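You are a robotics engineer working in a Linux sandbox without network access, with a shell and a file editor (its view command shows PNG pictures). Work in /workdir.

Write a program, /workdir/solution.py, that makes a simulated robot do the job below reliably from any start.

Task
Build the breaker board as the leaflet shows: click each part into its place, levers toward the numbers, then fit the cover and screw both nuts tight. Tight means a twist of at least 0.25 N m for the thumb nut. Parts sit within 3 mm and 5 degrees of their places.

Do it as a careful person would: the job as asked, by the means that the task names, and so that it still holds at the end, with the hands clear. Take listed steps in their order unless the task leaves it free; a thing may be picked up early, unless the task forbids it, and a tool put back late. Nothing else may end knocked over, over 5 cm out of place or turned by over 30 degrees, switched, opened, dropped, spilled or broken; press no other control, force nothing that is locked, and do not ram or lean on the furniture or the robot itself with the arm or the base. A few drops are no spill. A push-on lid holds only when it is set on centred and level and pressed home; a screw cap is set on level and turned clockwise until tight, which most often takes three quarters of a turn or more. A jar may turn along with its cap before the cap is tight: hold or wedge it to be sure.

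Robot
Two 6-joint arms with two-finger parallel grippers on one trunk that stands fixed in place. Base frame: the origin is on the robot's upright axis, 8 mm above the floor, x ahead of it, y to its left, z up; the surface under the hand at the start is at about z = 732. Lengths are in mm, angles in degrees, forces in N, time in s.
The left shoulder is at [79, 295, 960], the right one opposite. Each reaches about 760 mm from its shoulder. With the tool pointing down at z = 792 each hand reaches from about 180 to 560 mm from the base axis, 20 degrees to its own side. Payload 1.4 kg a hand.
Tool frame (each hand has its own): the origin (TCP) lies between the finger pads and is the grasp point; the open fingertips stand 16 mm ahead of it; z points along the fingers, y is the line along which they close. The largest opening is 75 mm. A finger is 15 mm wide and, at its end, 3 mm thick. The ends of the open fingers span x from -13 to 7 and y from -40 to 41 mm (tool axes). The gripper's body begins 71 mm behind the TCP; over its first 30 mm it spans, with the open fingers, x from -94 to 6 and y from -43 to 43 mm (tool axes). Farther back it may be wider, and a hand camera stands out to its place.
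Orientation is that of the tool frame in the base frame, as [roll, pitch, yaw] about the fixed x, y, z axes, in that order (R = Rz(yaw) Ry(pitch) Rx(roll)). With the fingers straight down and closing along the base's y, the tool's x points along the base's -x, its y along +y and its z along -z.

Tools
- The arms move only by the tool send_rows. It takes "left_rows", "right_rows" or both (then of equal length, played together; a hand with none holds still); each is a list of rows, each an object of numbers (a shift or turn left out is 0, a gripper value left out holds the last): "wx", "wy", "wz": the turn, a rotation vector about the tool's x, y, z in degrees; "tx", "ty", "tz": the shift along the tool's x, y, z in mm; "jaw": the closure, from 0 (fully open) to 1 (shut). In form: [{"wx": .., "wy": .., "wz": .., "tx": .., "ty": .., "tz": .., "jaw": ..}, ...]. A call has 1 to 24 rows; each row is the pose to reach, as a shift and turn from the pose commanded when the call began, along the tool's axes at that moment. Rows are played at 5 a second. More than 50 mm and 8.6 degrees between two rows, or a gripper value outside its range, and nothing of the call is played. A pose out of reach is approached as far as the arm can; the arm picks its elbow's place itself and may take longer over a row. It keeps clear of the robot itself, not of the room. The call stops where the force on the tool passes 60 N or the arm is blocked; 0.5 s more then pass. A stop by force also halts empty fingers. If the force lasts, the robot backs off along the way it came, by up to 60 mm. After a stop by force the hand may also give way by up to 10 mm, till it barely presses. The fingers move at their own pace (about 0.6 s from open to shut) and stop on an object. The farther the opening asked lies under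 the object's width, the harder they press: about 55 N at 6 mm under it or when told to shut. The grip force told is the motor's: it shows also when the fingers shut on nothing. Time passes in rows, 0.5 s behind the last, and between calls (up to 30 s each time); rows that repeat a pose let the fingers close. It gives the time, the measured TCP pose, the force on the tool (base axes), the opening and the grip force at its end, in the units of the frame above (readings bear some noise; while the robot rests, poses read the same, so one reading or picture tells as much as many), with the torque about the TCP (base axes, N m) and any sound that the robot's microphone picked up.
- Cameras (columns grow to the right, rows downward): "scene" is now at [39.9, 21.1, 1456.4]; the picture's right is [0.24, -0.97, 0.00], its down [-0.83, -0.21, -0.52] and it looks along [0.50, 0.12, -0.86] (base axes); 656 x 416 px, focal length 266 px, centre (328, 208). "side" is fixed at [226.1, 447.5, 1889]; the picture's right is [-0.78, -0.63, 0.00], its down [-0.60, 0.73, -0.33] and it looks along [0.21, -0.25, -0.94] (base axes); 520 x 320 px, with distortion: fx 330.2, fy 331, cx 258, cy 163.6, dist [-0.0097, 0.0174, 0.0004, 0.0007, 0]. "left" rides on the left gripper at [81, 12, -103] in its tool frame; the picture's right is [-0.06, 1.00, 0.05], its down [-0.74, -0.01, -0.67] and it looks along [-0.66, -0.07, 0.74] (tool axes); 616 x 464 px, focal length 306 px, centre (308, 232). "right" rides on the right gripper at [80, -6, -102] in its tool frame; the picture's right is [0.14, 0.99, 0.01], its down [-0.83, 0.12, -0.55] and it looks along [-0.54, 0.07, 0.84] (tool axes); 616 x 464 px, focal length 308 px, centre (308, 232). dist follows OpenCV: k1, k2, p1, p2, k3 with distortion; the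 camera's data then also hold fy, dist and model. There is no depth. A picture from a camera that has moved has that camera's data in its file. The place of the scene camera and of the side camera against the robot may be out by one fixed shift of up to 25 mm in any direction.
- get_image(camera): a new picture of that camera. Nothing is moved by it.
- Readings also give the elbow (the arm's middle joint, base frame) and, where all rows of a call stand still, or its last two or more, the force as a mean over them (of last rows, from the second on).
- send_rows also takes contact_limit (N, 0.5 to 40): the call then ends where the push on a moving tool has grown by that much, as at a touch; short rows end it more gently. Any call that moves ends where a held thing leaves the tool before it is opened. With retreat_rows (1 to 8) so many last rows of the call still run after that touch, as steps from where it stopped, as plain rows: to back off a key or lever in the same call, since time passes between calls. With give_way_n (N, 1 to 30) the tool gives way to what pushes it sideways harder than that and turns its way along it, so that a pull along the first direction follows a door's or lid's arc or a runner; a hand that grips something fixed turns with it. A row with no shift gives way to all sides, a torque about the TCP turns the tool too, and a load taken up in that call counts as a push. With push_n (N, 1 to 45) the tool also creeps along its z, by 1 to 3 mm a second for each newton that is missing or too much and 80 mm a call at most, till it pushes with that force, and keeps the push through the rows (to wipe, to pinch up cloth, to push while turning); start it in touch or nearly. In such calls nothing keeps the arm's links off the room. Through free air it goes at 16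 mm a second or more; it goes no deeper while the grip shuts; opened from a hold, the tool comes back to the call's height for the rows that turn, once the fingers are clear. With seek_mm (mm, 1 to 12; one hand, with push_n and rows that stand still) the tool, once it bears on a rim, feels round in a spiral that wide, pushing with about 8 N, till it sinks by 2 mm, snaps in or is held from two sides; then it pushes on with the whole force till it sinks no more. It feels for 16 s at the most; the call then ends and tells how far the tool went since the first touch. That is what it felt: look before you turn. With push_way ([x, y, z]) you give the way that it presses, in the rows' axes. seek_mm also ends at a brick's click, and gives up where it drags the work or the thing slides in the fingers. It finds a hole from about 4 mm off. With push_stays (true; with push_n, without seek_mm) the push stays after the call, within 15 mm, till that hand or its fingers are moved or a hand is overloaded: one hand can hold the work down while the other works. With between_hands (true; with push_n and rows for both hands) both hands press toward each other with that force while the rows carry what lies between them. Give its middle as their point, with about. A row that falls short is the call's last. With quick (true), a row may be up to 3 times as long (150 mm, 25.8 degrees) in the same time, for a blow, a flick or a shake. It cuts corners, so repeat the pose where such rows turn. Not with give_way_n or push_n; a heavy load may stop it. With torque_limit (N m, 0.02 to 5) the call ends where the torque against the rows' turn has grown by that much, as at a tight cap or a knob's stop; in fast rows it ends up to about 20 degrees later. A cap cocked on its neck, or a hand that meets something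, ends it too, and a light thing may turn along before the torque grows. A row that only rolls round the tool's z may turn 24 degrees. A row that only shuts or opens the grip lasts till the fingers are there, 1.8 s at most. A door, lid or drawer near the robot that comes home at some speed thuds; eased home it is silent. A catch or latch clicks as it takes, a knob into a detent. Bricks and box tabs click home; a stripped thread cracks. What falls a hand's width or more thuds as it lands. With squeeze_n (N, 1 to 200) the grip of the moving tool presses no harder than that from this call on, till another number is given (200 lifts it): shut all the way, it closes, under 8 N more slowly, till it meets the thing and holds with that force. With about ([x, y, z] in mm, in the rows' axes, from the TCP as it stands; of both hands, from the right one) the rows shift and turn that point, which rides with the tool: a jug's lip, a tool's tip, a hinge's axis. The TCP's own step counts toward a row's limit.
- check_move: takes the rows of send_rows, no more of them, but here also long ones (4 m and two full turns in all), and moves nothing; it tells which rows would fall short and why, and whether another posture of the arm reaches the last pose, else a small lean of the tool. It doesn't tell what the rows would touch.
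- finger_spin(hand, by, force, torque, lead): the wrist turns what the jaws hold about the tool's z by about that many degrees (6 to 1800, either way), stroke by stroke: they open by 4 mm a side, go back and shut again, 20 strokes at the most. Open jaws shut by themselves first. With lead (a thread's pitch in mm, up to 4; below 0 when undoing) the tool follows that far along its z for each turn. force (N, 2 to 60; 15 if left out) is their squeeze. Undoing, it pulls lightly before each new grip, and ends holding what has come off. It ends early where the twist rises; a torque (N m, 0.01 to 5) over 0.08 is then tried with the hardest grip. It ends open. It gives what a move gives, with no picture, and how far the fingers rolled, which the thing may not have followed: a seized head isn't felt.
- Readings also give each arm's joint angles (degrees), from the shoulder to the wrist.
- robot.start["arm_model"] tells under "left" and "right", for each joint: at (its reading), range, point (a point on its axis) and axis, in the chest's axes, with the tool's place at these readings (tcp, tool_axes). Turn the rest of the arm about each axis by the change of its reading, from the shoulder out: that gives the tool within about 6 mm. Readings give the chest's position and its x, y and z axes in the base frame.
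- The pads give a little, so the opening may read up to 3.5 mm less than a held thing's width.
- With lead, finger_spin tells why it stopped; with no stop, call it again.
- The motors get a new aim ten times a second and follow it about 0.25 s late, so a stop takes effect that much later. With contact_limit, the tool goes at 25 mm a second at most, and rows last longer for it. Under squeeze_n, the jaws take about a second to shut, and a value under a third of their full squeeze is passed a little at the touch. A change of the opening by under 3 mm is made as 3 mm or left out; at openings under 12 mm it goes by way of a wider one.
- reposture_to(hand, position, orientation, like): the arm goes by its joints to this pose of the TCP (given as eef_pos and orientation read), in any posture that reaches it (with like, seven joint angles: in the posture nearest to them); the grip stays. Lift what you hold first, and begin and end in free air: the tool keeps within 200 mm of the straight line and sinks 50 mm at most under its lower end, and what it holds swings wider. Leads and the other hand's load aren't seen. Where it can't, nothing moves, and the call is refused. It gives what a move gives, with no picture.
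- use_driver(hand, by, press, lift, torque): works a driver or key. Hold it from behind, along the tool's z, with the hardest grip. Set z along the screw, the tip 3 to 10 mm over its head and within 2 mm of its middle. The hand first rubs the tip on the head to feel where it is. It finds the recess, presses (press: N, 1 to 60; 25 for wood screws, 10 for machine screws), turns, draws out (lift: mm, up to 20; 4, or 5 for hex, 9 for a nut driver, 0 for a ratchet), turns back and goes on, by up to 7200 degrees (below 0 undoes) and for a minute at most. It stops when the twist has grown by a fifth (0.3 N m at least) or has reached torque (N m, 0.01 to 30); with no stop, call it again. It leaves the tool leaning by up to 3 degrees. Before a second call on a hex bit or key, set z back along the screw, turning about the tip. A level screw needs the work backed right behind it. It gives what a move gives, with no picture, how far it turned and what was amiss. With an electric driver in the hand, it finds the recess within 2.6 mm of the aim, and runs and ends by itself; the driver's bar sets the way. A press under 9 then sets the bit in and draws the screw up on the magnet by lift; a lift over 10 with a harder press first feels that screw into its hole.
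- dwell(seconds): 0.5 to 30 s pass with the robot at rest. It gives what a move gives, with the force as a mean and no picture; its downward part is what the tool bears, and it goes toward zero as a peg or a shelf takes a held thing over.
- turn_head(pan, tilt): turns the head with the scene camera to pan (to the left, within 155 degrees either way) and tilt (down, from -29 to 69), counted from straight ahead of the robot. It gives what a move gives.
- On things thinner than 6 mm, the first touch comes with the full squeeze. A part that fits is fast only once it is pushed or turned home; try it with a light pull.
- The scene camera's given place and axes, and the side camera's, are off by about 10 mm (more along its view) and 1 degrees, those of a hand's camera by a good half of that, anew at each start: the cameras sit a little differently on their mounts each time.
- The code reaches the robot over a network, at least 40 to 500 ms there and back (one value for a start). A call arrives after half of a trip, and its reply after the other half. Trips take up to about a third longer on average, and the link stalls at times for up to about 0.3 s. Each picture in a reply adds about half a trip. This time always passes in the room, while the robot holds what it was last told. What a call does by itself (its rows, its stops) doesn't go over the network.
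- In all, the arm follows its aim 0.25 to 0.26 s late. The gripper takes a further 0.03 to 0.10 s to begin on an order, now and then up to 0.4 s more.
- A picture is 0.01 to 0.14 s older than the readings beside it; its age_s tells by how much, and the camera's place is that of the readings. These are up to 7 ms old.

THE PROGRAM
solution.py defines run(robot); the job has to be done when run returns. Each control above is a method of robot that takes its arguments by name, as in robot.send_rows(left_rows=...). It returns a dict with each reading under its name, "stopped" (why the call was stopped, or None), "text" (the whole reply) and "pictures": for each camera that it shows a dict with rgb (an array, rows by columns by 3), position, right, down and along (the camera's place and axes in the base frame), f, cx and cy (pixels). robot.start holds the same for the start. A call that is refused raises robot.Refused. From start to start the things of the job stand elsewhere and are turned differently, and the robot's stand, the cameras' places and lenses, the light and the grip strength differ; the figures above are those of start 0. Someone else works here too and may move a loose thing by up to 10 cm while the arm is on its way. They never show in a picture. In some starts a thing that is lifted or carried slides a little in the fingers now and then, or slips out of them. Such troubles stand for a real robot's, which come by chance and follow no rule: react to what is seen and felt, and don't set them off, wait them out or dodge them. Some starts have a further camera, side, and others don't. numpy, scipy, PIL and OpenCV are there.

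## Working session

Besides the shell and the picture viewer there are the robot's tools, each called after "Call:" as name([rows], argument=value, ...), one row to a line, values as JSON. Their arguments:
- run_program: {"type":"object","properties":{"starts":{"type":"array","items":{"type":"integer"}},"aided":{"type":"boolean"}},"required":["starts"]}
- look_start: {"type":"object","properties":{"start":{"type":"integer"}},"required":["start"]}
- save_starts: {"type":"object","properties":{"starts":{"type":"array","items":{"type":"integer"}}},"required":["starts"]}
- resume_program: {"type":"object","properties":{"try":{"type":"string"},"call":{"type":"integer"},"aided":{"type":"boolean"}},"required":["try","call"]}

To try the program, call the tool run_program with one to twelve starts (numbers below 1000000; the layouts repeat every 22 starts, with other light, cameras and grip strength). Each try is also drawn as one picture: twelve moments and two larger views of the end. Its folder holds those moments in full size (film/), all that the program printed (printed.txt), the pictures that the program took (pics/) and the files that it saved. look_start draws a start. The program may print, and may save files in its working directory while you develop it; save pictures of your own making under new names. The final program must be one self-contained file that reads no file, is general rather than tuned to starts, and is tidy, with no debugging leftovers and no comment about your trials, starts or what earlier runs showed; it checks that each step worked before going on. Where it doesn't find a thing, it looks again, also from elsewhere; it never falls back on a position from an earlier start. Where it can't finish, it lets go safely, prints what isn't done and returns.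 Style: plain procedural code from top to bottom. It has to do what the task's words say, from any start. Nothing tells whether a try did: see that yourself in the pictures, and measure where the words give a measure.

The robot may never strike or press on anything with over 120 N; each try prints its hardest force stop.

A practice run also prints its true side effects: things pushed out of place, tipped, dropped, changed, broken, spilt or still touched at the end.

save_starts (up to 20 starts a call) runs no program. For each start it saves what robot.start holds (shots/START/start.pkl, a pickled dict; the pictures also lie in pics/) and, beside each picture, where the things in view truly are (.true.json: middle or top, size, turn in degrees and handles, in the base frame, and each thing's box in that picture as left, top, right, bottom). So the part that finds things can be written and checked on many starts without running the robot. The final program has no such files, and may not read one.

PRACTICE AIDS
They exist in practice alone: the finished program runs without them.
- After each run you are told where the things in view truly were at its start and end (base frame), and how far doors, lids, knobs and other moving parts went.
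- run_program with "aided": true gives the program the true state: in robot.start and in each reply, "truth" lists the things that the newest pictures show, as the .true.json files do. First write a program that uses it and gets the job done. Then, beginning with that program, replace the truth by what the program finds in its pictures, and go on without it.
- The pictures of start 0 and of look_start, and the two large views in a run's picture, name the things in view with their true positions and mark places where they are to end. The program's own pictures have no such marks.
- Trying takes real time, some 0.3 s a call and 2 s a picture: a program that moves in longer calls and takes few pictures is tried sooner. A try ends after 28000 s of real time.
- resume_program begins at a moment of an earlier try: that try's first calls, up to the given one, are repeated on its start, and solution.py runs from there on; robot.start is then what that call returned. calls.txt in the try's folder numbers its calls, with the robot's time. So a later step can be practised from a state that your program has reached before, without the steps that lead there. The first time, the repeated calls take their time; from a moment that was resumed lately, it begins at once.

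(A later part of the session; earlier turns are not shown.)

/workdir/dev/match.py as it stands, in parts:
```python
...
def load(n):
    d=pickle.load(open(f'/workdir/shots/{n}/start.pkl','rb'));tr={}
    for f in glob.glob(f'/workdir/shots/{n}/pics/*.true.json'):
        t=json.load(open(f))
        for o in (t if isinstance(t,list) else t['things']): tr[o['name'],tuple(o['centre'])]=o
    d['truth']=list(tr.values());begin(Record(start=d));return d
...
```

```bash
cd /workdir && cat src/45_finding.py dev/hooks.py dev/full.py dev/res.sh dev/sm.py dev/sub.py dev/build.py
```

```text
# ---------------------------------------------------------------- finding things anew

LARGE, NOSE = ('plate', 'cover'), 3
PLAIN = [PAINTS.index(name) for name in ('table', 'grey', 'white', 'slate', 'steel', 'black')]


def level_grid(middle, cell, reach):
    steps = np.arange(-reach, reach + 1) * cell
    return middle + np.dstack([*np.meshgrid(steps, steps), np.zeros((len(steps),) * 2)])


def on_level(view, image, points):
    return sample(image, project(view, carry(inv(camera_of(view)), points)))


def unexplained(view, paint):
    """The pixels where this paint can't belong to a known thing."""
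    mask = view.free.copy()
    for thing, T in things_in_sight(view):
        if thing.kind not in LARGE or paint in PLAIN:
            for hull in thing.shape.hulls:
                fill(mask, project(view, carry(T, hull * S.scale)), 0)
    return cv2.erode(mask, np.ones((5, 5)))


def key_solid(kind):
    """The solid by which a kind of thing catches the eye."""
    return 2 if kind == 'nut' else NOSE if kind in MODULES and MODULES[kind][0] not in ('white', 'black') else 0


def peaks(worth, apart, least, count):
    worth, found = worth.copy(), []
    while len(found) < count and worth.max() > least:
        row, column = np.unravel_index(worth.argmax(), worth.shape)
        found.append((row, column))
        cv2.circle(worth, (int(column), int(row)), apart, float(least), -1)
    return found


def sight_lines(view, kind):
    """Rays from the camera along which a thing of this kind may be, each with its promise and the view."""
    eye, paint = camera_of(view)[:3, 3], S.shapes[kind].paint[key_solid(kind)]
    cell = 1.3 if kind == 'nut' else 4.0
    points = level_grid(np.r_[eye[:2], table_z() + (NUT_TOP if kind == 'nut' else 30)], cell, int(480 / cell))
    near = (size(points - eye) < (620 if kind in LARGE else 540)) & (np.abs(points[..., :2] - [520, 0]) < [420, 780]).all(2)
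    if kind == 'nut':
        light = on_level(view, view.value, points)
        ring = (np.abs(size(level_grid(0, cell, 7)) - 7.2 * S.scale) < 1.3).astype(np.uint8)
        warm = on_level(view, likeness(view, PAINTS.index('brass')) * unexplained(view, paint), points)
        worth = (cv2.erode(light, ring) - light) / (cv2.dilate(light, ring) + 5) * ramp(cv2.blur(warm, (13, 13)), 0.05, 0.3)
        found = peaks(worth * near, 15, 0.08, 4)
    else:
        worth = on_level(view, likeness(view, paint) * unexplained(view, paint), points)
        width = 12 if kind in LARGE else 3.5 if paint in PLAIN else 2
        worth = cv2.GaussianBlur(worth, (0, 0), width) - 0.8 * cv2.GaussianBlur(worth, (0, 0), 3 * width)
        found = peaks(worth * near, int(3 * width + 6), 0.1, 4 if paint in PLAIN and kind not in LARGE else 3)
    return [(worth[at] * (1.6 - size(points[at] - eye) / 500), view, points[at] - eye) for at in found]


def guesses(view, kind, ray, gains):
    """Poses on the table along a ray, with how well their paints explain the picture, the best first."""
    shape, key, eye, found = S.shapes[kind], key_solid(kind), camera_of(view)[:3, 3], []
    anchor = (shape.low[key] + shape.high[key]) / 2 * S.scale * ([0, 0, 1] if kind in LARGE else 1)
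    cell, reach, slack, step = (6.0, 34, 22, 7.5) if kind in LARGE else (3.0, 26, 4 if key else 8, 15)
    for rest in resting_poses(kind):
        key_place = carry(rest, anchor)
        middle = eye + ray * (table_z() + key_place[2] - eye[2]) / ray[2]
        if kind == 'nut':
            return [(1.0, pose(middle - key_place) @ rest)]
        seen = {paint: on_level(view, gain, level_grid(middle, cell, reach + slack)) for paint, gain in gains.items()}
        rays = level_grid(middle, cell, reach) - eye
        for heading in np.arange(0, 180 if kind in LARGE else 360, step):
            T = pose(middle) @ rot(2, heading) @ pose(-key_place) @ rest
            solid = cast(shape, carry(inv(T), eye) / S.scale, rays.reshape(-1, 3) @ T[:3, :3])[1].reshape(rays.shape[:2])
            rim = cv2.dilate((solid >= 0).astype(np.uint8), np.ones((5, 5))) > 0
            paints = np.where(solid >= 0, shape.paint[solid], rim - 1)
            score = sum(cv2.matchTemplate(seen[paint], (paints == paint).astype(np.float32), cv2.TM_CCORR) for paint in seen)
            _, best, _, at = cv2.minMaxLoc(score)
            found.append((best / np.sqrt(rim.sum()), shift(*(np.array(at) - slack) * cell, 0) @ T))
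    kept = []
    for score, T in sorted(found, key=lambda guess: -guess[0]):
        if all(size(twist(inv(T) @ other)[3:]) > 25 for _, other in kept) and len(kept) < 3:
            kept.append((score, T))
    return kept


def paint_score(view, thing, T):
    """How well the paints on a thing's faces agree with the picture, and the part of it that shows."""
    shape = thing.shape
    box = project(view, carry(T, shape.box * S.scale))
    pixels = np.stack(np.meshgrid(*np.linspace(box.min(0), box.max(0), 45).T), -1).reshape(-1, 2)
    solid = cast(shape, inv(T)[:3, 3] / S.scale, np.c_[pixels - view.centre, np.full(len(pixels), view.f)] @ T[:3, :3])[1]
    shown = (solid >= 0) & (sample(view.free, pixels) > 0.99)
    paints, counts = np.unique(shape.paint[solid[shown]], return_counts=True)
    scores = [sample(likeness(view, paint), pixels[shown & (shape.paint[solid] == paint)]).mean() for paint in paints]
    nose = ramp((solid[shown] == NOSE).sum(), 0, 0.08 * shown.sum() + 1) if thing.kind in MODULES else 1
    return nose * np.sqrt(counts) @ scores / (np.sqrt(counts).sum() + 1e-9), shown.sum() / max(1, (solid >= 0).sum())


def fit_guess(view, thing, T, leaning):
    """The fit near a guessed pose in the base frame, whichever way round does better, with its worth."""
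    fits = []
    level = np.sqrt(np.diag(doubt_of(chain(seen_from(view, 'table'), shift(*T[:2, 3], 0)))))
    upward, tipping = (12, 14) if leaning else (level[2] + 1, level[3:5].max() + 0.5)
    T = inv(camera_of(view)) @ T
    for _ in range(1 if thing.kind in (*BARS, 'nut', 'blanking module') else 2):
        doubt = level_doubt(thing, camera_of(view) @ T, 4 + 0.4 * upward + 6 * (thing.kind in LARGE), 6, upward, tipping)
        fit = fit_shape(view, thing.shape, T, doubt, hiding(view, thing, T), good=0.85)
        if fit is None or fit.match < 0.3:
            break
        fit.paint, fit.shown = paint_score(view, thing, fit.T)
        fit.worth = fit.match + 0.5 * fit.paint - 4 / fit.count - ramp(fit.shown, 0.8 if thing.kind in LARGE else 0.95, 0)
        fit.worth += {'cover': 0.1, 'light breaker': -0.1, 'blanking module': -0.1}.get(thing.kind, 0)
        fits.append(fit)
        T = fit.T @ rot(2, 180)
    return fits


def revisit(view):
    note_travel(S.arms[view.hand], view.q)


def discover(views, thing, least=1.0, leaning=False):
    """Searches pictures for a thing whose place isn't known; tells whether it is found."""
    def gain(paint):
        rival = np.maximum(likeness(view, 0), 0.45) if paint else 0.3
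        return cv2.blur((likeness(view, paint) - rival) * unexplained(view, paint), (3, 3)) * (1 if paint in PLAIN else 2)

    best, source = Record(worth=0.0), None
    lines = sorted((line for view in views for line in sight_lines(view, thing.kind)), key=lambda line: -line[0])
    for tried, (_, view, ray) in enumerate(lines[:12]):
        if best.worth < 1.22 - 0.04 * min(tried, 3):
            revisit(view)
            for score, T in guesses(view, thing.kind, ray, {paint: gain(paint) for paint in {0, *thing.shape.paint}}):
                for fit in fit_guess(view, thing, T, leaning) if score > 0 else ():
                    if fit.worth > best.worth:
                        best, source = fit, view
    note_guess(source, thing, best)  #DEV
    if best.worth < least - 0.05 * (thing.kind == 'nut'):
        return False
    revisit(source)
    T = inv(pose_of('table')) @ camera_of(source) @ best.T
    T = T if leaning else laid(thing, T)
    assign(thing, 'table', T, level_doubt(thing, T, 200, 60, *((30, 30) if leaning else ())))
    source.fits.append((thing, best))
    learn_fit(seen_from(source, thing), best, 0.25)
    for view in views:
        if view is not source and in_sight(view, inv(camera_of(view)) @ pose_of(thing), thing.shape):
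            revisit(view)
            fit = match_thing(view, thing)
            if convincing(fit) and fit.match > 0.7 + 0.008 * fit.strain and fit.count > 45:
                view.fits.append((thing, fit))
                learn_fit(seen_from(view, thing), fit, 0.25)
    return True


def solve_afresh(views):
    """Works the whole estimate out again from the first pictures at once, which undoes early errors."""
    for _ in range(3):
        weight, pull = np.zeros_like(S.doubt), np.zeros(len(S.doubt))
        for item in S.unknowns:
            off = twist(inv(item.value) @ item.first) if item.value.ndim == 2 else item.first - item.value
            weight[item.at, item.at], pull[item.at] = item.doubts ** -2.0, off / item.doubts ** 2
        for thing in known_things():
            thing.place.value, pull[thing.place.at] = laid(thing, thing.place.value), 0
            weight[np.ix_(thing.place.at, thing.place.at)] = inv(level_doubt(thing, thing.place.value, 200, 60, 0.3, 0.15))
        for view in views:
            revisit(view)
            drift, H, g = S.arms[view.hand].drift, np.zeros_like(weight), np.zeros_like(pull)
            drift.value, pull[drift.at] = np.eye(4), 0
            for thing, fit in view.fits:
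                T, slopes = seen_from(view, thing)
                miss = twist(inv(T) @ pose(fit.T[:3, 3] * (1 if thing in HANDS else S.scale / fit.scale), fit.T[:3, :3]))
                slack = FIT_FLOOR + (slopes[:, drift.at] * DRIFT ** 2) @ slopes[:, drift.at].T
                strain = miss @ np.linalg.solve(4 * np.eye(6) + fit.H @ slack, fit.H @ miss)
                soften = inv(4 * np.eye(6) + fit.H @ FIT_FLOOR) / (1 + (strain / 25) ** 2)
                H, g = H + slopes.T @ soften @ fit.H @ slopes, g + slopes.T @ soften @ (fit.H @ miss + fit.g)
            share = H[:, drift.at] @ inv(H[np.ix_(drift.at, drift.at)] + np.diag(DRIFT ** -2))
            rest = ~np.isin(np.arange(len(pull)), drift.at)
            weight += (H - share @ H[drift.at]) * np.outer(rest, rest)
            pull += (g - share @ g[drift.at]) * rest
        S.doubt = inv(weight)
        amend(S.doubt @ pull)
import pickle, time, traceback
np.set_printoptions(precision=2, suppress=True, linewidth=200)
KIND={'breaker board back plate':'plate','breaker board cover':'cover','thumb nut':'nut'}
D=Record(t0=time.time(),f=None,calls=[],pics=0,n=0,most=3)
def kind_of(name): return KIND.get(name,name.replace(' circuit',''))
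def log(*a):
    if D.f is None: D.f=open('log.txt','w')
    print('[%d %.0f/%.0f]'%(D.n,getattr(S,'reply',{}).get('clock',0),time.time()-D.t0),*a,file=D.f,flush=True)
def truth_pose(t):
    k=kind_of(t['name']);sh=S.shapes[k]
    T=rot(2,t['yaw'])@(np.eye(4) if t['tilt']<45 else rot(0,90) if 'bar' in k else rot(2,180)@rot(1,-90))
    T[:3,3]=t['centre']-T[:3,:3]@sh.middle*S.scale;T[2,3]-=carry(T,sh.box*S.scale)[:,2].min();return T
def note_fit(view,thing,fit,found):
    if fit is None: log('    fit',D.pics,thing.kind,None);return
    log('    fit',D.pics,thing.kind,'OK' if found else 'no','m%.2f n%d s%.1f'%(fit.match,fit.count,fit.strain),np.round(twist(inv(seen_from(view,thing)[0])@fit.T),1))
    with open('fits.pkl','ab') as f: pickle.dump((D.pics,thing.kind,found,fit.edges.pixel.astype('f4'),fit.weight.astype('f2')),f)
class Spy:
    def __init__(s,r): s.r=r;s.start=r.start;s.Refused=r.Refused
    def __getattr__(s,name):
        def call(**k):
            r=getattr(s.r,name)(**k);D.n+=1
            if name=='get_image':
                D.pics+=1;D.truth=r.get('truth');p=r['pictures'][k['camera']]
                rec=dict(pic=D.pics,data={a:b for a,b in p.items() if a!='rgb'},truth=D.truth)
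                cv2.imwrite('p%04d.jpg'%D.pics,p['rgb'][...,::-1],[cv2.IMWRITE_JPEG_QUALITY,97,cv2.IMWRITE_JPEG_SAMPLING_FACTOR,cv2.IMWRITE_JPEG_SAMPLING_FACTOR_444])
                with open('p%04d.pkl'%D.pics,'wb') as f: pickle.dump((k['camera'],rec,{a:b for a,b in vars(S).items() if a not in('robot','shapes','reply','grips','views','turns','ground','lane','pairs','drag')}),f)
            else:
                with open('calls.pkl','ab') as f: pickle.dump(dict(n=D.n,name=name,args=k,reply={a:b for a,b in r.items() if a not in('pictures','truth')},aim={h:S.arms[h].aim for h in HANDS}),f)
            return r
        return call
def from_truth():
    for t in S.robot.start['truth']:
        thing=[x for x in lost_things() if x.kind==kind_of(t['name'])][0];T=truth_pose(t);assign(thing,'table',T,level_doubt(thing,T,1.5,1.5,.3))
def the(kind,i=0): return [t for t in S.things if t.kind==kind][i]
def brief(r):
    import re
    return ' | '.join(l for l in r['text'].split('\n') if l.strip() and not re.match(r'(clock|left_|right_|chest|head|truth)',l))[:700]


def goto(h,T,gap=None):
    return play({h:lead(h,swing(S.arms[h].q,joints_for(h,T)))},None if gap is None else {h:gap})
def st(h,tag):
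    a=S.arms[h];T=tool_of(h);log(tag,'tip',np.round(carry(T,np.array([0,0,16.]))-[0,0,table_z()],1),'lag',np.round(inverse(h,a.aim)-a.q,2),'F',a.force,S.reply[h+'_torque'],'gap',a.gap,S.reply['stopped'])
def calib():
    for h in HANDS:
        s=SIDE[h]
        for p,yaw,tilt,gap in(([330,330*s,980],10*s,0,75),([330,200*s,960],-35*s,0,50),([430,250*s,900],-25*s,10,75)):
            goto(h,tool_down(p,yaw,tilt),gap);v=take_view(h);f=learn_mount(v);log('mount',f.match,twist(S.arms[h].mount.value));look(h,(),4)
        log(h,S.arms[h].bend.value,S.scale,table_z())
        goto(h,tool_down([300,350*s,950],0,0))
def checkpoint(*a):
    log('CHECKPOINT',*a);pickle.dump((D.n,D.pics,{k:v for k,v in vars(S).items() if k not in('robot','reply','views')}),open('cp%d.pkl'%D.n,'wb'))
def resume(robot,fn):
    D.n,D.pics,st=pickle.load(open(fn,'rb'));vars(S).update(st);S.robot=Spy(robot);S.shapes=make_shapes();S.grips={}
    for t in S.things: t.shape=S.shapes[t.kind]
def note_guess(view,thing,f):
    if f.worth>.5: log('    guess',D.pics,thing.kind,'w%.2f m%.2f p%.2f sh%.2f n%d'%(f.worth,f.match,f.paint,f.shown,f.count))
def against_truth(truth):
    if not truth: return
    bad=[];es=[]
    for t in truth:
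        k=kind_of(t['name']);T=shift(0,0,table_z())@truth_pose(t);c=[x for x in known_things() if x.kind==k]
        if not c: bad.append(k+' lost');continue
        m=min(c,key=lambda x:size(middle_of(x)-t['centre']));d=size(middle_of(m)[:2]-t['centre'][:2]);es.append(d)
        a=0 if k=='nut' else min(size(twist(inv(T@rot(2,z))@pose_of(m))[3:]) for z in((0,180) if k in(*BARS,'blanking module') else (0,)))
        if d>30 or a>6: bad.append('%s %.0fmm %.0fdeg'%(k,d,a))
    p=[t for t in truth if 'plate' in t['name']][0]
    log('TRUTH err %.1f max %.1f scale %.3f/%.3f z %.1f/%.0f'%(np.median(es),max(es),S.scale,p['size'][0]/300,table_z(),p['foot_top_z'][0]),bad,[S.arms[h].bend.value[:3].round(1) for h in HANDS])
def describe(p):
    t=p.thing;n=t.kind[:3]+t.kind[6:7]
    if np.isinf(p.cost): return n+':INF'
    T=pose_of(t)@(p.hold if p.grip is None else grips_of(t).tools[p.grip])
    return '%s%s%s%d:%.0f'%(n,'~' if p.grip is None else '>' if p.spot is not None else '!',p.hand[0],round(np.degrees(np.arccos(np.clip(-T[2,2],-1,1)))),p.cost)+(' q%s at%s to%s'%(inverse(p.hand,T).astype(int),middle_of(t)[:2].astype(int),p.way.round() if p.grip is None else p.spot is not None and p.spot[:2,3].astype(int)) if D.long else '')
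D.long=True
D.most=4
#!/bin/bash
# res.sh rundir call [extra python]: builds a solution that resumes the whole job from that checkpoint
cat > /tmp/res.py <<P
D.most=4
def begin(robot): resume(robot.r,'/workdir/runs/$1/cp$2.pkl');note_reply(robot.start)
def build(undone):
    undone[:]=pickle.load(open('/workdir/runs/$1/cp$2.pkl','rb'))[2]['undone']
    if len(undone)==len(STEPS): persist(bring_plate)
    while len(undone)>D.until: persist(advance,*undone[0]);undone.pop(0)
D.until=0
$3
P
python3 dev/build.py /tmp/res.py
import sys,glob,re
# compact story of a run
for d in sorted(glob.glob('/workdir/runs/%s*'%sys.argv[1])):
    out=[];t=''
    L=open(d+'/log.txt').read().split('\n')
    for l in L:
        m=re.match(r'\[(\d+) (\d+)/(\d+)\]\s+(\S+)(.*)',l)
        if not m:
            if re.match(r'\w+(Error|Exception)',l): out.append(l[:150])
            continue
        n,k,r=m[1],m[4],m[5].strip();t=m[2]+'/'+m[3]
        if k=='TRUTH': out.append('%ss '%m[2]+r[:r.rfind('[array')])
        elif k=='PLAN': out.append('%s@%s'%(r.split(' q[')[0],n))
        elif k=='ABOVE' and r[0]!='0': out.append('a'+r[0])
        elif k=='SETBACK': out.append('<<%s @%s>>'%(r,n))
        elif k=='CUT': out.append('CUT(%s)'%r[:70]) if 'torque' not in r and 'twist' not in r else out.append('tq')
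        elif k=='TIGHT': out.append('T:'+' '.join(r.split()[:2]))
        elif k=='SEATED': out.append('ok')
    print('==',d[14:],t,' '.join(out))
import glob
def sub(p,a,b):
    p=glob.glob('/workdir/src/%s*'%p)[0] if '/' not in p else '/workdir/'+p;s=open(p).read();assert s.count(a)==1,(p,a,s.count(a));open(p,'w').write(s.replace(a,b))
def redef(p,name,new):
    import re
    p=glob.glob('/workdir/src/%s*'%p)[0];s=open(p).read();m=re.search(r'^def %s\(.*?(?=^\S|\Z)'%name,s,re.S|re.M);assert m,name
    open(p,'w').write((s[:m.start()]+(new.strip('\n')+'\n\n\n' if new else '')+s[m.end():]).rstrip('\n')+'\n')
import sys,glob,re
# build.py final | build.py <experiment file or ->
src=''.join(open(f).read().rstrip('\n')+'\n\n\n' for f in sorted(glob.glob('/workdir/src/*.py')))
if sys.argv[1]=='final': src=''.join(l for l in src.splitlines(True) if '#DEV' not in l).rstrip('\n')+'\n'
else: src+=open('/workdir/dev/hooks.py').read()+open(sys.argv[1]).read()
compile(src,'solution.py','exec');open('/workdir/solution.py','w').write(src);print(len(src.splitlines()),'lines')
```

```bash
cd /workdir && python3 dev/sm.py 025; grep -e ABOVE -e DOWN -e PLAN -e PUSHED -e SEATED -e held runs/025_start2/log.txt | cut -c1-150 | head -150
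```

```text
== 025_start0 449/446 106s err 27.0 max 37.8 scale 1.018/1.023 z 733.3/732 ['cover 38mm 2deg', 'light breaker 30mm 2deg', 'nut 31mm 0deg']  nut>l22:8@48 plur>r38:12@72 stob>r37:14@97 neul>l23:24@123 <<the neutral bar isn't where it was @128>> neul>l7:22@138 neul!l15:11@198 ok IndexError: index 836 is out of bounds for axis 1 with size 836
== 025_start2 3320/3958 <<can't find the light breaker @50>> 196s err 10.2 max 11.7 scale 1.024/1.023 z 740.6/747 []  nut>l0:8@78 <<the nut isn't where it was @80>> nut>l0:8@90 earb>l0:17@117 neul>r15:20@146 nut>l38:12@170 <<the nut can't be made out in the fingers @188>> neul!r23:9@238 ok earb!l37:9@302 ok maiw>l8:18@358 maiw>l45:10@385 maiw!l0:0@412 a1 a2 a3 a4 a5 a6 <<the main switch won't go into its place @529>> maiw!l0:1@547 a1 a2 a3 a4 a5 a6 <<the main switch won't go into its place @677>> maiw!l0:1@696 a1 a2 a3 a4 a5 ok earl>r8:21@805 earl>r37:13@834 earl!r23:2@861 a1 ok sura!l15:3@931 a1 a2 a3 a4 a5 a6 <<the surge arrester won't go into its place @1065>> sura!l0:3@1083 <<the surge arrester can't be made out in the fingers @1101>> sura!l15:4@1118 ok stob!r7:6@1160 ok gey >r37:11@1197 gey !r15:2@1222 ok plur!r15:4@1263 ok plur>r45:11@1305 plur!r15:2@1331 ok ligb!l23:3@1368 <<the light breaker can't be made out in the fingers @1393>> ligb!l23:5@1410 ok ligb>r60:13@1450 ligb!r8:2@1480 ok blan>l23:16@1517 blan!l22:4@1542 a1 a2 a3 ok cov>l53:22@1621 cov!l7:8@1642 ok nut!l0:6@1690 tq T:True 36 nut!l22:15@1817 tq T:True 36
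[78 196/206] PLAN nut>l0:8 q[-25  34  24  31   0 -10] at[329 159] to[284 252]
[90 222/225] PLAN nut>l0:8 q[-24  33  25  30   0 -24] at[328 157] to[276 408]
[106 246/246]   held [-0.89  0.04 -0.55  0.06 -1.34  0.  ]
[117 265/270] PLAN earb>l0:17 q[-36  39  12  37   0  65] at[376 111] to[390 438]
[135 297/295]   held [-0.45 -0.21  1.8   0.31 -1.04 -0.48]
[146 318/315] PLAN neul>r15:20 q[46 34 21 19  1 -4] at[320 -25] to[ 492 -292]
[159 338/332]   held [-0.58  0.06  0.74 -0.06 -0.91 -0.3 ]
[170 357/352] PLAN nut>l38:12 q[-35  52  -5   8 -14  20] at[491 -39] to[300 252]
[238 471/458] PLAN neul!r23:9 q[  6  38  15  17 -13  35] at[ 498 -280] toFalse
[256 505/483]   held [-0.19  0.08  2.06 -0.07 -0.85  0.54]
[281 552/534]   held [ 1.2   0.18  0.12  0.28  0.28 -0.96]
[292 569/554]   ABOVE 0 [ 0.57  3.32 11.52  1.16  0.01 -0.01] [0.15 0.5  1.  ]
[294 571/557]   DOWN neutral bar left 0 0 [-0.15 -0.38  2.95  0.06  0.16 -0.07]
[296 573/561]   PUSHED [-0.1  -0.3  -0.73 -0.07  0.18 -0.03] [-4.2  0.3  7.2] False
[299 577/566]   SEATED neutral bar left [ 0.27  0.33 -0.54  0.41 -0.03 -0.09]
[302 583/571] PLAN earb!l37:9 q[ 30  21  53 -15 -23  33] at[390 422] toFalse
[318 608/591]   held [ 2.44 -0.51  1.26 -0.14 -1.43 -0.14]
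[341 647/635]   held [ 0.08 -0.02  0.45  0.34 -0.66  0.36]
[349 662/652]   ABOVE 0 [-2.86  2.39 11.51  0.09  0.09  0.02] [-0.36  0.35  1.  ]
[351 664/656]   DOWN earth bar right 0 0 [-0.1  -0.64  1.86 -0.87 -0.59  0.01]
[353 667/659]   PUSHED [-0.99 -0.29 -1.8  -0.61 -0.08  0.08] [4.5 3.3 8.6] heard: snap
[355 669/662]   SEATED earth bar right [-1.   -0.07 -1.08 -0.39 -0.2   0.14]
[358 675/668] PLAN maiw>l8:18 q[42 29 23 34 -7 76] at[280 558] to[294 588]
[374 704/692]   held [ 1.28 -0.13  0.11 -1.27 -0.04  0.88]
[385 721/711] PLAN maiw>l45:10 q[ 26  34  24  34  44 -93] at[311 556] to[296 532]
[401 750/735]   held [ 0.65 -0.12 -0.   -0.07 -0.85 -1.1 ]
[412 769/756] PLAN maiw!l0:0 q[ 52  24  24  40   0 -85] at[296 536] toFalse
[425 787/773]   held [-0.47  0.12  0.2   0.91 -0.66  0.12]
[440 816/805]   ABOVE 0 [ 2.56  4.05 16.03 -0.26 -0.23 -0.21] [0.37 0.48 1.  ]
[442 818/809]   DOWN main switch left 0 0 [ 1.54  2.23 11.45 -1.01  0.23 -0.22]
[454 833/827]   ABOVE 1 [ 2.93  4.58 16.51  0.38 -0.25 -0.33] [0.38 0.5  1.  ]
[456 836/830]   DOWN main switch left 1 0 [ 1.61  2.28 11.06 -0.39  0.17 -0.35]
[467 850/846]   ABOVE 2 [ 1.63  5.14 16.05  0.71 -0.02  0.1 ] [0.38 0.5  1.  ]
[469 852/850]   DOWN main switch left 2 0 [-0.56  1.55  7.94 -0.45  0.63  0.09]
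[471 856/855]   DOWN main switch left 2 1 [-0.43 -3.03  8.05 -1.43  0.43  0.02]
[473 859/861]   DOWN main switch left 2 2 [ 0.48  4.42  7.98  0.18  0.41 -0.  ]
[482 870/875]   ABOVE 3 [ 2.3   4.92 16.3   0.68 -0.09  0.12] [0.38 0.5  1.  ]
[484 873/879]   DOWN main switch left 3 0 [ 0.31  1.82  8.84 -0.37  0.55  0.12]
[486 876/883]   DOWN main switch left 3 1 [-0.4  -2.63  9.06 -1.31  0.56  0.08]
[488 880/888]   DOWN main switch left 3 2 [0.49 7.08 9.39 0.68 0.61 0.08]
[504 900/913]   ABOVE 4 [ 3.82  5.54 16.71  0.7  -0.37 -0.06] [0.38 0.5  1.  ]
[506 902/917]   DOWN main switch left 4 0 [ 2.21  3.06 11.04 -0.11  0.1  -0.05]
[516 914/931]   ABOVE 5 [ 1.08  5.02 17.48  0.77  0.18  0.03] [0.37 0.5  1.  ]
[518 917/935]   DOWN main switch left 5 0 [-0.98  1.57  9.86 -0.35  0.82  0.08]
[526 927/947]   ABOVE 6 [ 3.27  5.52 18.42  0.77 -0.28 -0.3 ] [0.37 0.49 1.  ]
[528 930/951]   DOWN main switch left 6 0 [ 1.04  2.1  11.43 -0.24  0.35 -0.32]
[547 964/990] PLAN maiw!l0:1 q[ 47  25  23  41   0 -32] at[282 514] toFalse
[562 985/1009]   held [ 3.05 -0.01  3.69  0.21 -0.48  0.01]
[572 1004/1030]   ABOVE 0 [ 3.03  5.34 17.21  0.37  0.05 -0.14] [0.36 0.49 1.  ]
[574 1006/1033]   DOWN main switch left 0 0 [ 1.27  2.64 11.43 -0.49  0.57 -0.11]
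[585 1020/1050]   ABOVE 1 [ 2.44  4.16 15.26  0.23 -0.53  0.04] [0.38 0.51 1.  ]
[587 1023/1053]   DOWN main switch left 1 0 [ 0.99  2.31 10.7  -0.43 -0.22  0.12]
[608 1050/1082]   ABOVE 2 [ 3.02  6.98 15.88  0.84 -0.32 -0.04] [0.36 0.49 1.  ]
[610 1052/1086]   DOWN main switch left 2 0 [ 1.99  4.84 11.07  0.13  0.1  -0.09]
[620 1064/1100]   ABOVE 3 [ 1.68  4.47 15.06  0.12  0.19 -0.14] [0.37 0.51 1.  ]
[622 1067/1103]   DOWN main switch left 3 0 [-0.67  1.13  8.54 -0.95  0.74 -0.11]
[624 1070/1108]   DOWN main switch left 3 1 [ 0.22 -2.49  8.62 -1.75  0.39 -0.16]
[626 1074/1112]   DOWN main switch left 3 2 [ 0.06  6.16  8.93  0.09  0.68 -0.15]
[636 1085/1126]   ABOVE 4 [ 4.04  4.72 17.07  0.15 -0.54  0.23] [0.36 0.49 1.  ]
[638 1088/1129]   DOWN main switch left 4 0 [ 2.23  1.84 11.15 -0.75 -0.07  0.25]
[647 1098/1144]   ABOVE 5 [ 1.4   4.83 17.16  0.53 -0.02  0.06] [0.37 0.5  1.  ]
[649 1101/1148]   DOWN main switch left 5 0 [-1.19  1.03  9.02 -0.69  0.65  0.13]
[651 1104/1152]   DOWN main switch left 5 1 [ 0.22  0.21  8.84 -0.89  0.25  0.13]
[653 1108/1157]   DOWN main switch left 5 2 [-0.62 -1.04  8.99 -1.2   0.44  0.09]
[674 1136/1188]   ABOVE 6 [ 2.43  5.45 17.34  0.2  -0.54 -0.16] [0.37 0.5  1.  ]
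[676 1138/1192]   DOWN main switch left 6 0 [ 0.62  2.33 11.23 -0.76 -0.07 -0.07]
[696 1175/1232] PLAN maiw!l0:1 q[ 50  24  24  41   0 -49] at[283 509] toFalse
[711 1196/1249]   held [ 0.67  0.16  0.47  0.93 -1.15  0.06]
[723 1219/1275]   ABOVE 0 [ 2.86  5.4  16.99  0.3  -0.61 -0.01] [0.39 0.48 1.  ]
[725 1221/1279]   DOWN main switch left 0 0 [ 1.04  2.75 11.11 -0.56 -0.05 -0.01]
[737 1235/1296]   ABOVE 1 [ 3.13  5.6  17.23  0.89  0.08  0.11] [0.4 0.5 1. ]
[739 1238/1300]   DOWN main switch left 1 0 [ 1.36  2.85 10.93 -0.04  0.63  0.15]
[752 1253/1318]   ABOVE 2 [ 2.42  5.74 17.4   0.7   0.06 -0.03] [0.38 0.48 1.  ]
[754 1256/1321]   DOWN main switch left 2 0 [-0.29  1.86  8.91 -0.44  0.8  -0.01]
[756 1260/1325]   DOWN main switch left 2 1 [-0.46 -4.19  9.25 -1.69  0.68 -0.01]
[758 1263/1330]   DOWN main switch left 2 2 [ 0.32  6.79  9.23  0.58  0.82 -0.02]
[764 1270/1338]   ABOVE 3 [ 2.3   4.66 16.59  0.34  0.22  0.25] [0.39 0.49 1.  ]
[766 1273/1342]   DOWN main switch left 3 0 [-0.49  0.8   8.16 -0.92  0.98  0.31]
[768 1276/1346]   DOWN main switch left 3 1 [ 0.25 -1.69  8.05 -1.48  0.73 -0.03]
[770 1280/1351]   DOWN main switch left 3 2 [ 0.27  7.32  8.54  0.39  0.98 -0.05]
[782 1295/1368]   ABOVE 4 [ 3.79  5.03 16.7   0.82 -0.2   0.13] [0.39 0.49 1.  ]
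[784 1298/1371]   DOWN main switch left 4 0 [ 2.15  2.54 10.73 -0.01  0.25  0.13]
[794 1310/1386]   ABOVE 5 [ 2.04  5.8  18.86  0.71  0.24 -0.11] [0.38 0.48 1.  ]
[796 1313/1389]   DOWN main switch left 5 0 [-0.92  0.29  3.82 -1.1   1.23 -0.12]
[798 1315/1392]   PUSHED [-0.07  0.45  1.39 -0.59  0.62 -0.14] [ 3.7 -3.5  9.3] False
[802 1320/1399]   SEATED main switch left [ 0.21  0.39  1.05 -0.49  0.34 -0.19]
[805 1325/1404] PLAN earl>r8:21 q[ 14  27  27  31   6 -61] at[ 374 -256] to[ 381 -218]
[822 1357/1430]   held [ 0.   -0.04  0.2   0.69 -0.79 -0.67]
[834 1380/1454] PLAN earl>r37:13 q[ -9  29  28  36  37 -98] at[ 382 -257] to[ 376 -264]
[849 1406/1477]   held [ 0.36 -0.    0.52  1.71  0.07 -0.28]
[861 1427/1499] PLAN earl!r23:2 q[ 12  14  37  24 -18  55] at[ 377 -257] toFalse
[878 1454/1522]   held [ 0.35 -0.12 -0.25 -1.04 -0.3   0.2 ]
[900 1488/1563]   ABOVE 0 [-1.46  2.22 16.11 -0.33  0.19  0.01] [-0.37  0.26  1.  ]
[902 1490/1566]   DOWN earth leakage unit right 0 0 [ 0.28  0.8   8.56 -0.85 -0.4  -0.02]
[904 1493/1571]   DOWN earth leakage unit right 0 1 [-0.25 -3.38  8.94 -1.76 -0.08 -0.01]
[906 1497/1577]   DOWN earth leakage unit right 0 2 [ 0.42  4.92  9.1   0.09 -0.48 -0.09]
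[918 1511/1596]   ABOVE 1 [-1.27  2.24 16.25  0.25  0.92 -0.04] [-0.35  0.25  1.  ]
[920 1514/1600]   DOWN earth leakage unit right 1 0 [ 0.21  0.67  6.8  -0.32  0.42  0.03]
[922 1518/1605]   DOWN earth leakage unit right 1 1 [-0.21 -0.47  4.21 -0.71  0.57  0.14]
[924 1520/1609]   PUSHED [-0.35 -0.66  1.8  -0.77  0.54  0.19] [-1.7 -3.4  4.3] False
[928 1525/1617]   SEATED earth leakage unit right [-0.61  0.33  1.66 -0.24  0.51  0.09]
[931 1530/1622] PLAN sura!l15:3 q[  6  41  -5  50 -14  74] at[492 347] toFalse
[951 1564/1649]   held [-0.97 -0.39  0.73 -0.6   0.34  0.36]
[960 1578/1665]   ABOVE 0 [ 2.56  4.18 17.55  0.3   0.22  0.23] [0.35 0.4  1.  ]
[962 1581/1669]   DOWN surge arrester left 0 0 [-0.07  1.04 10.14 -0.66  0.92  0.32]
[972 1593/1684]   ABOVE 1 [ 2.62  3.28 15.4   0.63 -0.19  0.11] [0.36 0.42 1.  ]
[974 1596/1688]   DOWN surge arrester left 1 0 [ 1.19  1.34 10.1  -0.    0.23  0.16]
[988 1614/1709]   ABOVE 2 [ 1.82  4.64 17.25  0.84 -0.03 -0.08] [0.35 0.41 1.  ]
[990 1616/1712]   DOWN surge arrester left 2 0 [-0.18  1.63  9.19 -0.06  0.64 -0.04]
[992 1620/1718]   DOWN surge arrester left 2 1 [ 0.23 -3.14  9.2  -1.02  0.51 -0.05]
[994 1623/1722]   DOWN surge arrester left 2 2 [0.88 6.85 9.4  0.89 0.68 0.17]
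[1007 1639/1741]   ABOVE 3 [ 2.34  4.1  16.63  0.3  -0.28 -0.42] [0.35 0.41 1.  ]
[1009 1642/1744]   DOWN surge arrester left 3 0 [ 0.41  1.62 10.36 -0.5   0.32 -0.34]
[1031 1672/1778]   ABOVE 4 [ 3.51  4.33 17.24  0.46 -0.73  0.04] [0.35 0.41 1.  ]
[1033 1674/1781]   DOWN surge arrester left 4 0 [ 0.69  0.57  8.38 -0.65  0.12  0.15]
[1035 1677/1786]   DOWN surge arrester left 4 1 [ 0.39  0.01  8.26 -0.76  0.2   0.15]
[1037 1681/1790]   DOWN surge arrester left 4 2 [-0.36 -0.15  8.57 -0.77  0.38 -0.19]
[1049 1696/1808]   ABOVE 5 [ 0.95  4.18 17.59  0.43 -0.11 -0.09] [0.35 0.41 1.  ]
[1051 1699/1811]   DOWN surge arrester left 5 0 [-1.05  1.49 10.34 -0.42  0.5  -0.08]
[1062 1712/1827]   ABOVE 6 [ 2.69  4.12 16.8   0.42 -0.57 -0.29] [0.35 0.41 1.  ]
[1064 1715/1831]   DOWN surge arrester left 6 0 [ 0.66  1.5   9.82 -0.51  0.09 -0.23]
[1083 1746/1862] PLAN sura!l0:3 q[-10  41  -4  52   0  42] at[451 263] toFalse
[1096 1764/1878]   held [ 0.96 -0.11  3.31 -0.15  0.2  -0.01]
[1118 1800/1916] PLAN sura!l15:4 q[ -9  36   3  49 -14  89] at[455 225] toFalse
[1133 1820/1933]   held [ 0.37 -0.13  0.39 -0.44 -0.09  0.05]
[1147 1840/1955]   ABOVE 0 [ 2.7   4.56 17.39  0.48 -0.32 -0.07] [0.35 0.41 1.  ]
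[1149 1842/1959]   DOWN surge arrester left 0 0 [ 0.18 -0.02  5.23 -0.97  0.48 -0.06]
[1151 1846/1964]   DOWN surge arrester left 0 1 [-0.16 -0.48  3.62 -1.19  0.66 -0.07]
[1153 1848/1968]   PUSHED [ 0.26 -0.11  1.08 -0.92  0.44 -0.09] [ 4.2 -2.5 10.3] False
[1157 1853/1975]   SEATED surge arrester left [ 0.59  0.01  0.45 -0.75  0.25 -0.21]
[1160 1858/1980] PLAN stob!r7:6 q[  -6   37    2   52    7 -109] at[ 464 -366] toFalse
[1178 1891/2007]   held [-0.33  0.22  2.61  0.55  0.18 -0.05]
[1184 1901/2019]   ABOVE 0 [-2.37  3.07 17.94  0.8   0.84  0.03] [-0.39  0.28  1.  ]
[1186 1904/2023]   DOWN stove breaker right 0 0 [-0.01  0.04  2.62 -0.12 -0.09  0.11]
[1188 1906/2026]   PUSHED [-0.36 -0.15  1.64 -0.18 -0.05  0.16] [1.2 0.6 6.6] False
[1194 1913/2037]   SEATED stove breaker right [-0.84  0.06  1.18 -0.14  0.28  0.26]
[1197 1919/2042] PLAN gey >r37:11 q[ 11  43   2   8 -13  18] at[ 576 -222] to[ 420 -288]
[1211 1942/2063]   held [ 0.27 -0.19  0.22  0.41 -3.31  1.11]
[1222 1960/2085] PLAN gey !r15:2 q[  2  26  19  35 -12  58] at[ 423 -286] toFalse
[1235 1981/2103]   held [ 0.15  0.07  1.37 -0.11  0.26  0.18]
[1250 2006/2132]   ABOVE 0 [-2.5   2.72 15.71  0.5   0.87  0.13] [-0.39  0.32  1.  ]
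[1252 2009/2136]   DOWN geyser breaker right 0 0 [-0.07 -0.28  2.74 -0.5  -0.03  0.21]
[1254 2011/2139]   PUSHED [-0.27 -0.35  1.59 -0.56 -0.    0.27] [-0.8 -1.4  5.6] False
[1260 2018/2151]   SEATED geyser breaker right [-0.8  -0.21  1.05 -0.37  0.25  0.38]
[1263 2024/2156] PLAN plur!r15:4 q[ 15  46 -14  58 -14  91] at[ 495 -183] toFalse
[1279 2049/2176]   held [-2.29 -0.06 -1.92 -1.08  0.39  0.28]
[1292 2070/2201]   ABOVE 0 [-1.94  2.75 15.76 -0.22  0.8   0.02] [-0.38  0.34  1.  ]
[1294 2073/2205]   DOWN plug breaker right 0 0 [-0.01 -0.11  4.36 -1.21  0.04  0.04]
[1296 2075/2209]   PUSHED [-0.38 -0.21  1.91 -1.14  0.29  0.06] [-0.2 -0.1  7.7] False
[1302 2082/2222]   SEATED plug breaker right [-0.79 -0.2   1.16 -0.72  0.34  0.08]
```

```bash
cd /workdir && grep -l seek_mm dev/*.py; grep -h -i -o "seek[^|]\{0,200\}" runs/*/log.txt | head -20; ls runs; grep -e ABOVE -e DOWN -e PLAN -e PUSHED -e SEATED -e held -e "NUT ON" runs/025_start2/log.txt | cut -c1-150 | tail -n +151
```

```text
003_start2
004_start4
005_start4
005_start7
006_start3
006_start4
007_start3
008_start3
009_start1
009_start3
010_start25
010_start8
011_start25
012_start25
012_start4
013_start1
013_start3
014_start1
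014_start3
015_start1
015_start3
016_start0
016_start10
016_start15
016_start2
016_start7
016_start9
017_start1
017_start3
018_start1
018_start3
019_start1
019_start3
020_start1
021_start1
022_start1
023_start1
024_start1
025_start0
025_start2
[1305 2088/2228] PLAN plur>r45:11 q[ 23  48  -1   0 -16  16] at[ 588 -104] to[ 424 -244]
[1320 2112/2249]   held [ 0.06  0.14 -1.17 -0.31  0.04  0.49]
[1331 2131/2272] PLAN plur!r15:2 q[  7  28  17  38  13 -67] at[ 424 -244] toFalse
[1345 2152/2290]   held [ 0.21  0.19  0.19  0.61 -0.2  -0.17]
[1355 2167/2307]   ABOVE 0 [-2.3   3.49 16.26 -0.04  0.53 -0.43] [-0.38  0.37  1.  ]
[1357 2170/2311]   DOWN plug breaker right 0 0 [-0.25  0.14  4.36 -1.13 -0.29 -0.44]
[1359 2172/2314]   PUSHED [-0.72  0.01  1.99 -0.95 -0.07 -0.35] [2.6 2.1 7.8] False
[1365 2179/2326]   SEATED plug breaker right [-0.56 -0.34  0.99 -0.77  0.04 -0.23]
[1368 2185/2332] PLAN ligb!l23:3 q[ 24  35   5  40  21 -68] at[431 492] toFalse
[1383 2212/2353]   held [ 1.25 -0.02  1.15  0.17 -0.33 -0.41]
[1410 2262/2406] PLAN ligb!l23:5 q[ 0 31 13 22 -4 11] at[490 298] toFalse
[1424 2281/2422]   held [ 1.27 -0.08  1.05 -0.   -0.58 -0.21]
[1435 2298/2444]   ABOVE 0 [ 2.99  3.11 17.01  0.04 -0.49  0.19] [0.35 0.3  1.  ]
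[1437 2301/2448]   DOWN light breaker left 0 0 [ 0.3  -0.34  5.24 -0.88  0.34  0.15]
[1439 2305/2453]   DOWN light breaker left 0 1 [ 0.13 -0.17  2.59 -0.88  0.5   0.14]
[1441 2307/2457]   PUSHED [ 0.28 -0.06  1.53 -0.79  0.42  0.11] [ 4.5 -3.7 10.9] False
[1447 2315/2470]   SEATED light breaker left [ 0.01 -0.36  0.69 -0.57  0.4  -0.08]
[1450 2320/2475] PLAN ligb>r60:13 q[  8  58  -9 -19  -2   1] at[ 698 -215] to[ 420 -284]
[1469 2354/2503]   held [ 1.86  0.06  0.64 -0.11 -0.11 -0.7 ]
[1480 2373/2526] PLAN ligb!r8:2 q[ 0 29 16 40 -5 52] at[ 419 -284] toFalse
[1496 2398/2546]   held [ 0.28  0.09  1.53 -0.76 -0.55  0.03]
[1504 2412/2562]   ABOVE 0 [-2.1   4.24 16.34  0.22  0.42 -0.04] [-0.41  0.41  1.  ]
[1506 2414/2566]   DOWN light breaker right 0 0 [ 0.18 -0.05  3.81 -1.22 -0.48 -0.01]
[1508 2416/2569]   PUSHED [-0.08  0.18  1.79 -1.04 -0.29 -0.01] [2.6 1.2 9.7] False
[1514 2424/2581]   SEATED light breaker right [-0.   -0.39  0.85 -0.66 -0.19  0.13]
[1517 2429/2586] PLAN blan>l23:16 q[-12  53  -5  60  12  33] at[375 312] to[448 396]
[1531 2456/2607]   held [ 0.86 -0.27  1.35 -0.53 -1.02 -0.6 ]
[1542 2476/2626] PLAN blan!l22:4 q[ 11  28  18  24  12 -32] at[448 394] toFalse
[1557 2498/2645]   held [-1.4   0.07  0.23  0.35  0.27 -0.45]
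[1565 2513/2664]   ABOVE 0 [ 2.54  2.25 17.57  0.23  0.45  0.04] [0.35 0.26 1.  ]
[1567 2515/2668]   DOWN blanking module left 0 0 [ 1.21  0.88 11.73 -0.26  0.94  0.03]
[1586 2540/2706]   ABOVE 1 [ 3.46  3.17 19.29  0.43 -0.06  0.06] [0.35 0.27 1.  ]
[1588 2543/2710]   DOWN blanking module left 1 0 [ 1.01  0.61 10.64 -0.27  0.62  0.05]
[1595 2551/2723]   ABOVE 2 [ 1.7   2.36 17.    0.23 -0.07 -0.31] [0.34 0.26 1.  ]
[1597 2554/2728]   DOWN blanking module left 2 0 [ 0.25 -0.12  7.13 -0.43  0.41 -0.42]
[1599 2557/2733]   DOWN blanking module left 2 1 [ 0.87  0.12  6.92 -0.28  0.25 -0.44]
[1601 2560/2739]   DOWN blanking module left 2 2 [ 0.97  0.04  6.56 -0.32  0.24 -0.32]
[1608 2569/2752]   ABOVE 3 [ 2.69  3.68 19.3   0.1   0.25  0.2 ] [0.33 0.25 1.  ]
[1610 2572/2756]   DOWN blanking module left 3 0 [ 0.38  1.61  7.52 -0.65  1.08  0.13]
[1612 2575/2761]   DOWN blanking module left 3 1 [ 1.24  0.39  6.84 -0.9   0.86  0.1 ]
[1614 2578/2767]   DOWN blanking module left 3 2 [ 0.9   0.37  5.03 -0.96  0.99 -0.07]
[1616 2580/2770]   PUSHED [ 0.81  0.02 -0.58 -0.52  0.53 -0.07] [ 3.2 -4.8  9.5] heard: snap
[1618 2582/2774]   SEATED blanking module left [ 1.03  0.23  0.37 -0.4   0.4  -0.08]
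[1621 2588/2779] PLAN cov>l53:22 q[ 19  61 -26   3 -11   8] at[714 532] to[444 428]
[1642 2627/2812] PLAN cov!l7:8 q[  20   28   15   47    7 -106] at[440 430] toFalse
[1656 2652/2832]   held [-0.1  -0.1   0.2   0.64  0.07  0.25]
[1680 2691/2881]   ABOVE 0 [ 3.9   2.71 25.66  0.78 -1.15 -0.05] [0.27 0.3  1.  ]
[1682 2693/2886]   DOWN cover left 0 0 [ 1.06 -0.6  14.48 -0.34 -0.23 -0.02]
[1684 2695/2890]   PUSHED [ 1.05 -0.77 -1.31 -0.38 -0.13  0.05] [-1.9  0.3  3.8] False
[1687 2699/2897]   SEATED cover left [ 1.18  0.35 -0.62  0.01 -0.37  0.04]
[1690 2705/2904] PLAN nut!l0:6 q[18 21 44 24  0 53] at[280 410] toFalse
[1706 2731/2927]   held [-0.67 -0.42  1.82 -0.47 -1.41 -0.  ]
[1719 2752/2955]   ABOVE 0 [ 0.67  2.7  20.75 -0.37 -0.56 -0.01] [0.13 0.43 1.  ]
[1721 2754/2960]   DOWN nut left 0 0 [-0.2  -0.99 10.41 -2.09 -0.13 -0.  ]
[1723 2756/2965]   NUT ON [ 0.18  0.07  3.33 -0.94 -0.34  0.  ]
[1817 2998/3425] PLAN nut!l22:15 q[-17  13  54  22  22 -93] at[282 256] toFalse
[1832 3023/3446]   held [-0.97  0.18  0.89  0.33  0.53 -0.18]
[1849 3050/3484]   ABOVE 0 [ 1.56  0.47 19.21 -0.37 -0.53 -0.3 ] [0.26 0.17 1.  ]
[1851 3052/3489]   DOWN nut left 0 0 [-0.01 -0.94  8.69 -1.07  0.31 -0.32]
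[1853 3054/3495]   NUT ON [ 0.34 -0.36  5.49 -0.8   0.16 -0.32]
```

```bash
cd /workdir && cat > dev/tm.py <<'E'
import sys,pickle,collections,re
import numpy as np
d=sys.argv[1]
f=open('/workdir/runs/%s/calls.pkl'%d,'rb');C=[]
try:
    while 1: C.append(pickle.load(f))
except EOFError: pass
t=0;A=collections.defaultdict(lambda:[0,0.,0]);n=0
for c in C:
    a=c['args'];rows=len(a.get('left_rows') or a.get('right_rows') or [])
    k=c['name'][:6]+(' jaw' if rows==1 else ' quick' if a.get('quick') else ' r<=3' if rows<=3 else ' r<=8' if rows<=8 else ' r<=16' if rows<=16 else ' long')+(' afterpic' if c['n']>n+1 else '')
    A[k][0]+=1;A[k][1]+=c['reply']['clock']-t;A[k][2]+=rows;t=c['reply']['clock'];n=c['n']
for k,v in sorted(A.items()): print(k,v[0],round(v[1]),'%.2f each'%(v[1]/v[0]),'rows %.1f'%(v[2]/v[0]))
print('pics',n-len(C))
E
python3 dev/tm.py 025_start2; head -5 runs/025_start2/calls.txt | cut -c1-200; ls runs/025_start2 | grep -v '^p0' | head -60 | tr '\n' ' '; du -sh runs; df -h . | tail -1
```

```text
repost r<=3 20 21 1.04 each rows 0.0
send_r jaw 126 160 1.27 each rows 1.0
send_r long 47 259 5.51 each rows 22.0
send_r long afterpic 28 203 7.25 each rows 22.1
send_r quick 146 411 2.82 each rows 6.8
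send_r quick afterpic 7 26 3.73 each rows 7.0
send_r r<=16 73 220 3.01 each rows 10.4
send_r r<=16 afterpic 74 259 3.50 each rows 10.3
send_r r<=3 399 575 1.44 each rows 2.9
send_r r<=3 afterpic 241 519 2.15 each rows 3.0
send_r r<=8 148 288 1.95 each rows 5.5
send_r r<=8 afterpic 156 399 2.56 each rows 5.6
pics 507
1 3.4 s send_rows
2 7.4 s send_rows
3 7.7 s get_image
4 10.2 s send_rows
5 10.5 s get_image
calls.pkl calls.txt cp1083.pkl cp1118.pkl cp1160.pkl cp117.pkl cp1197.pkl cp1222.pkl cp1263.pkl cp1305.pkl cp1331.pkl cp1368.pkl cp1410.pkl cp1450.pkl cp146.pkl cp1480.pkl cp1517.pkl cp1542.pkl cp1621.pkl cp1642.pkl cp1690.pkl cp170.pkl cp1726.pkl cp1817.pkl cp1856.pkl cp205.pkl cp238.pkl cp302.pkl cp358.pkl cp385.pkl cp412.pkl cp547.pkl cp696.pkl cp78.pkl cp805.pkl cp834.pkl cp861.pkl cp90.pkl cp931.pkl film film.png fits.pkl log.txt pics printed.txt solution.py 2.9G	runs
/dev/vda        252G  4.4G   77G   6% /
```

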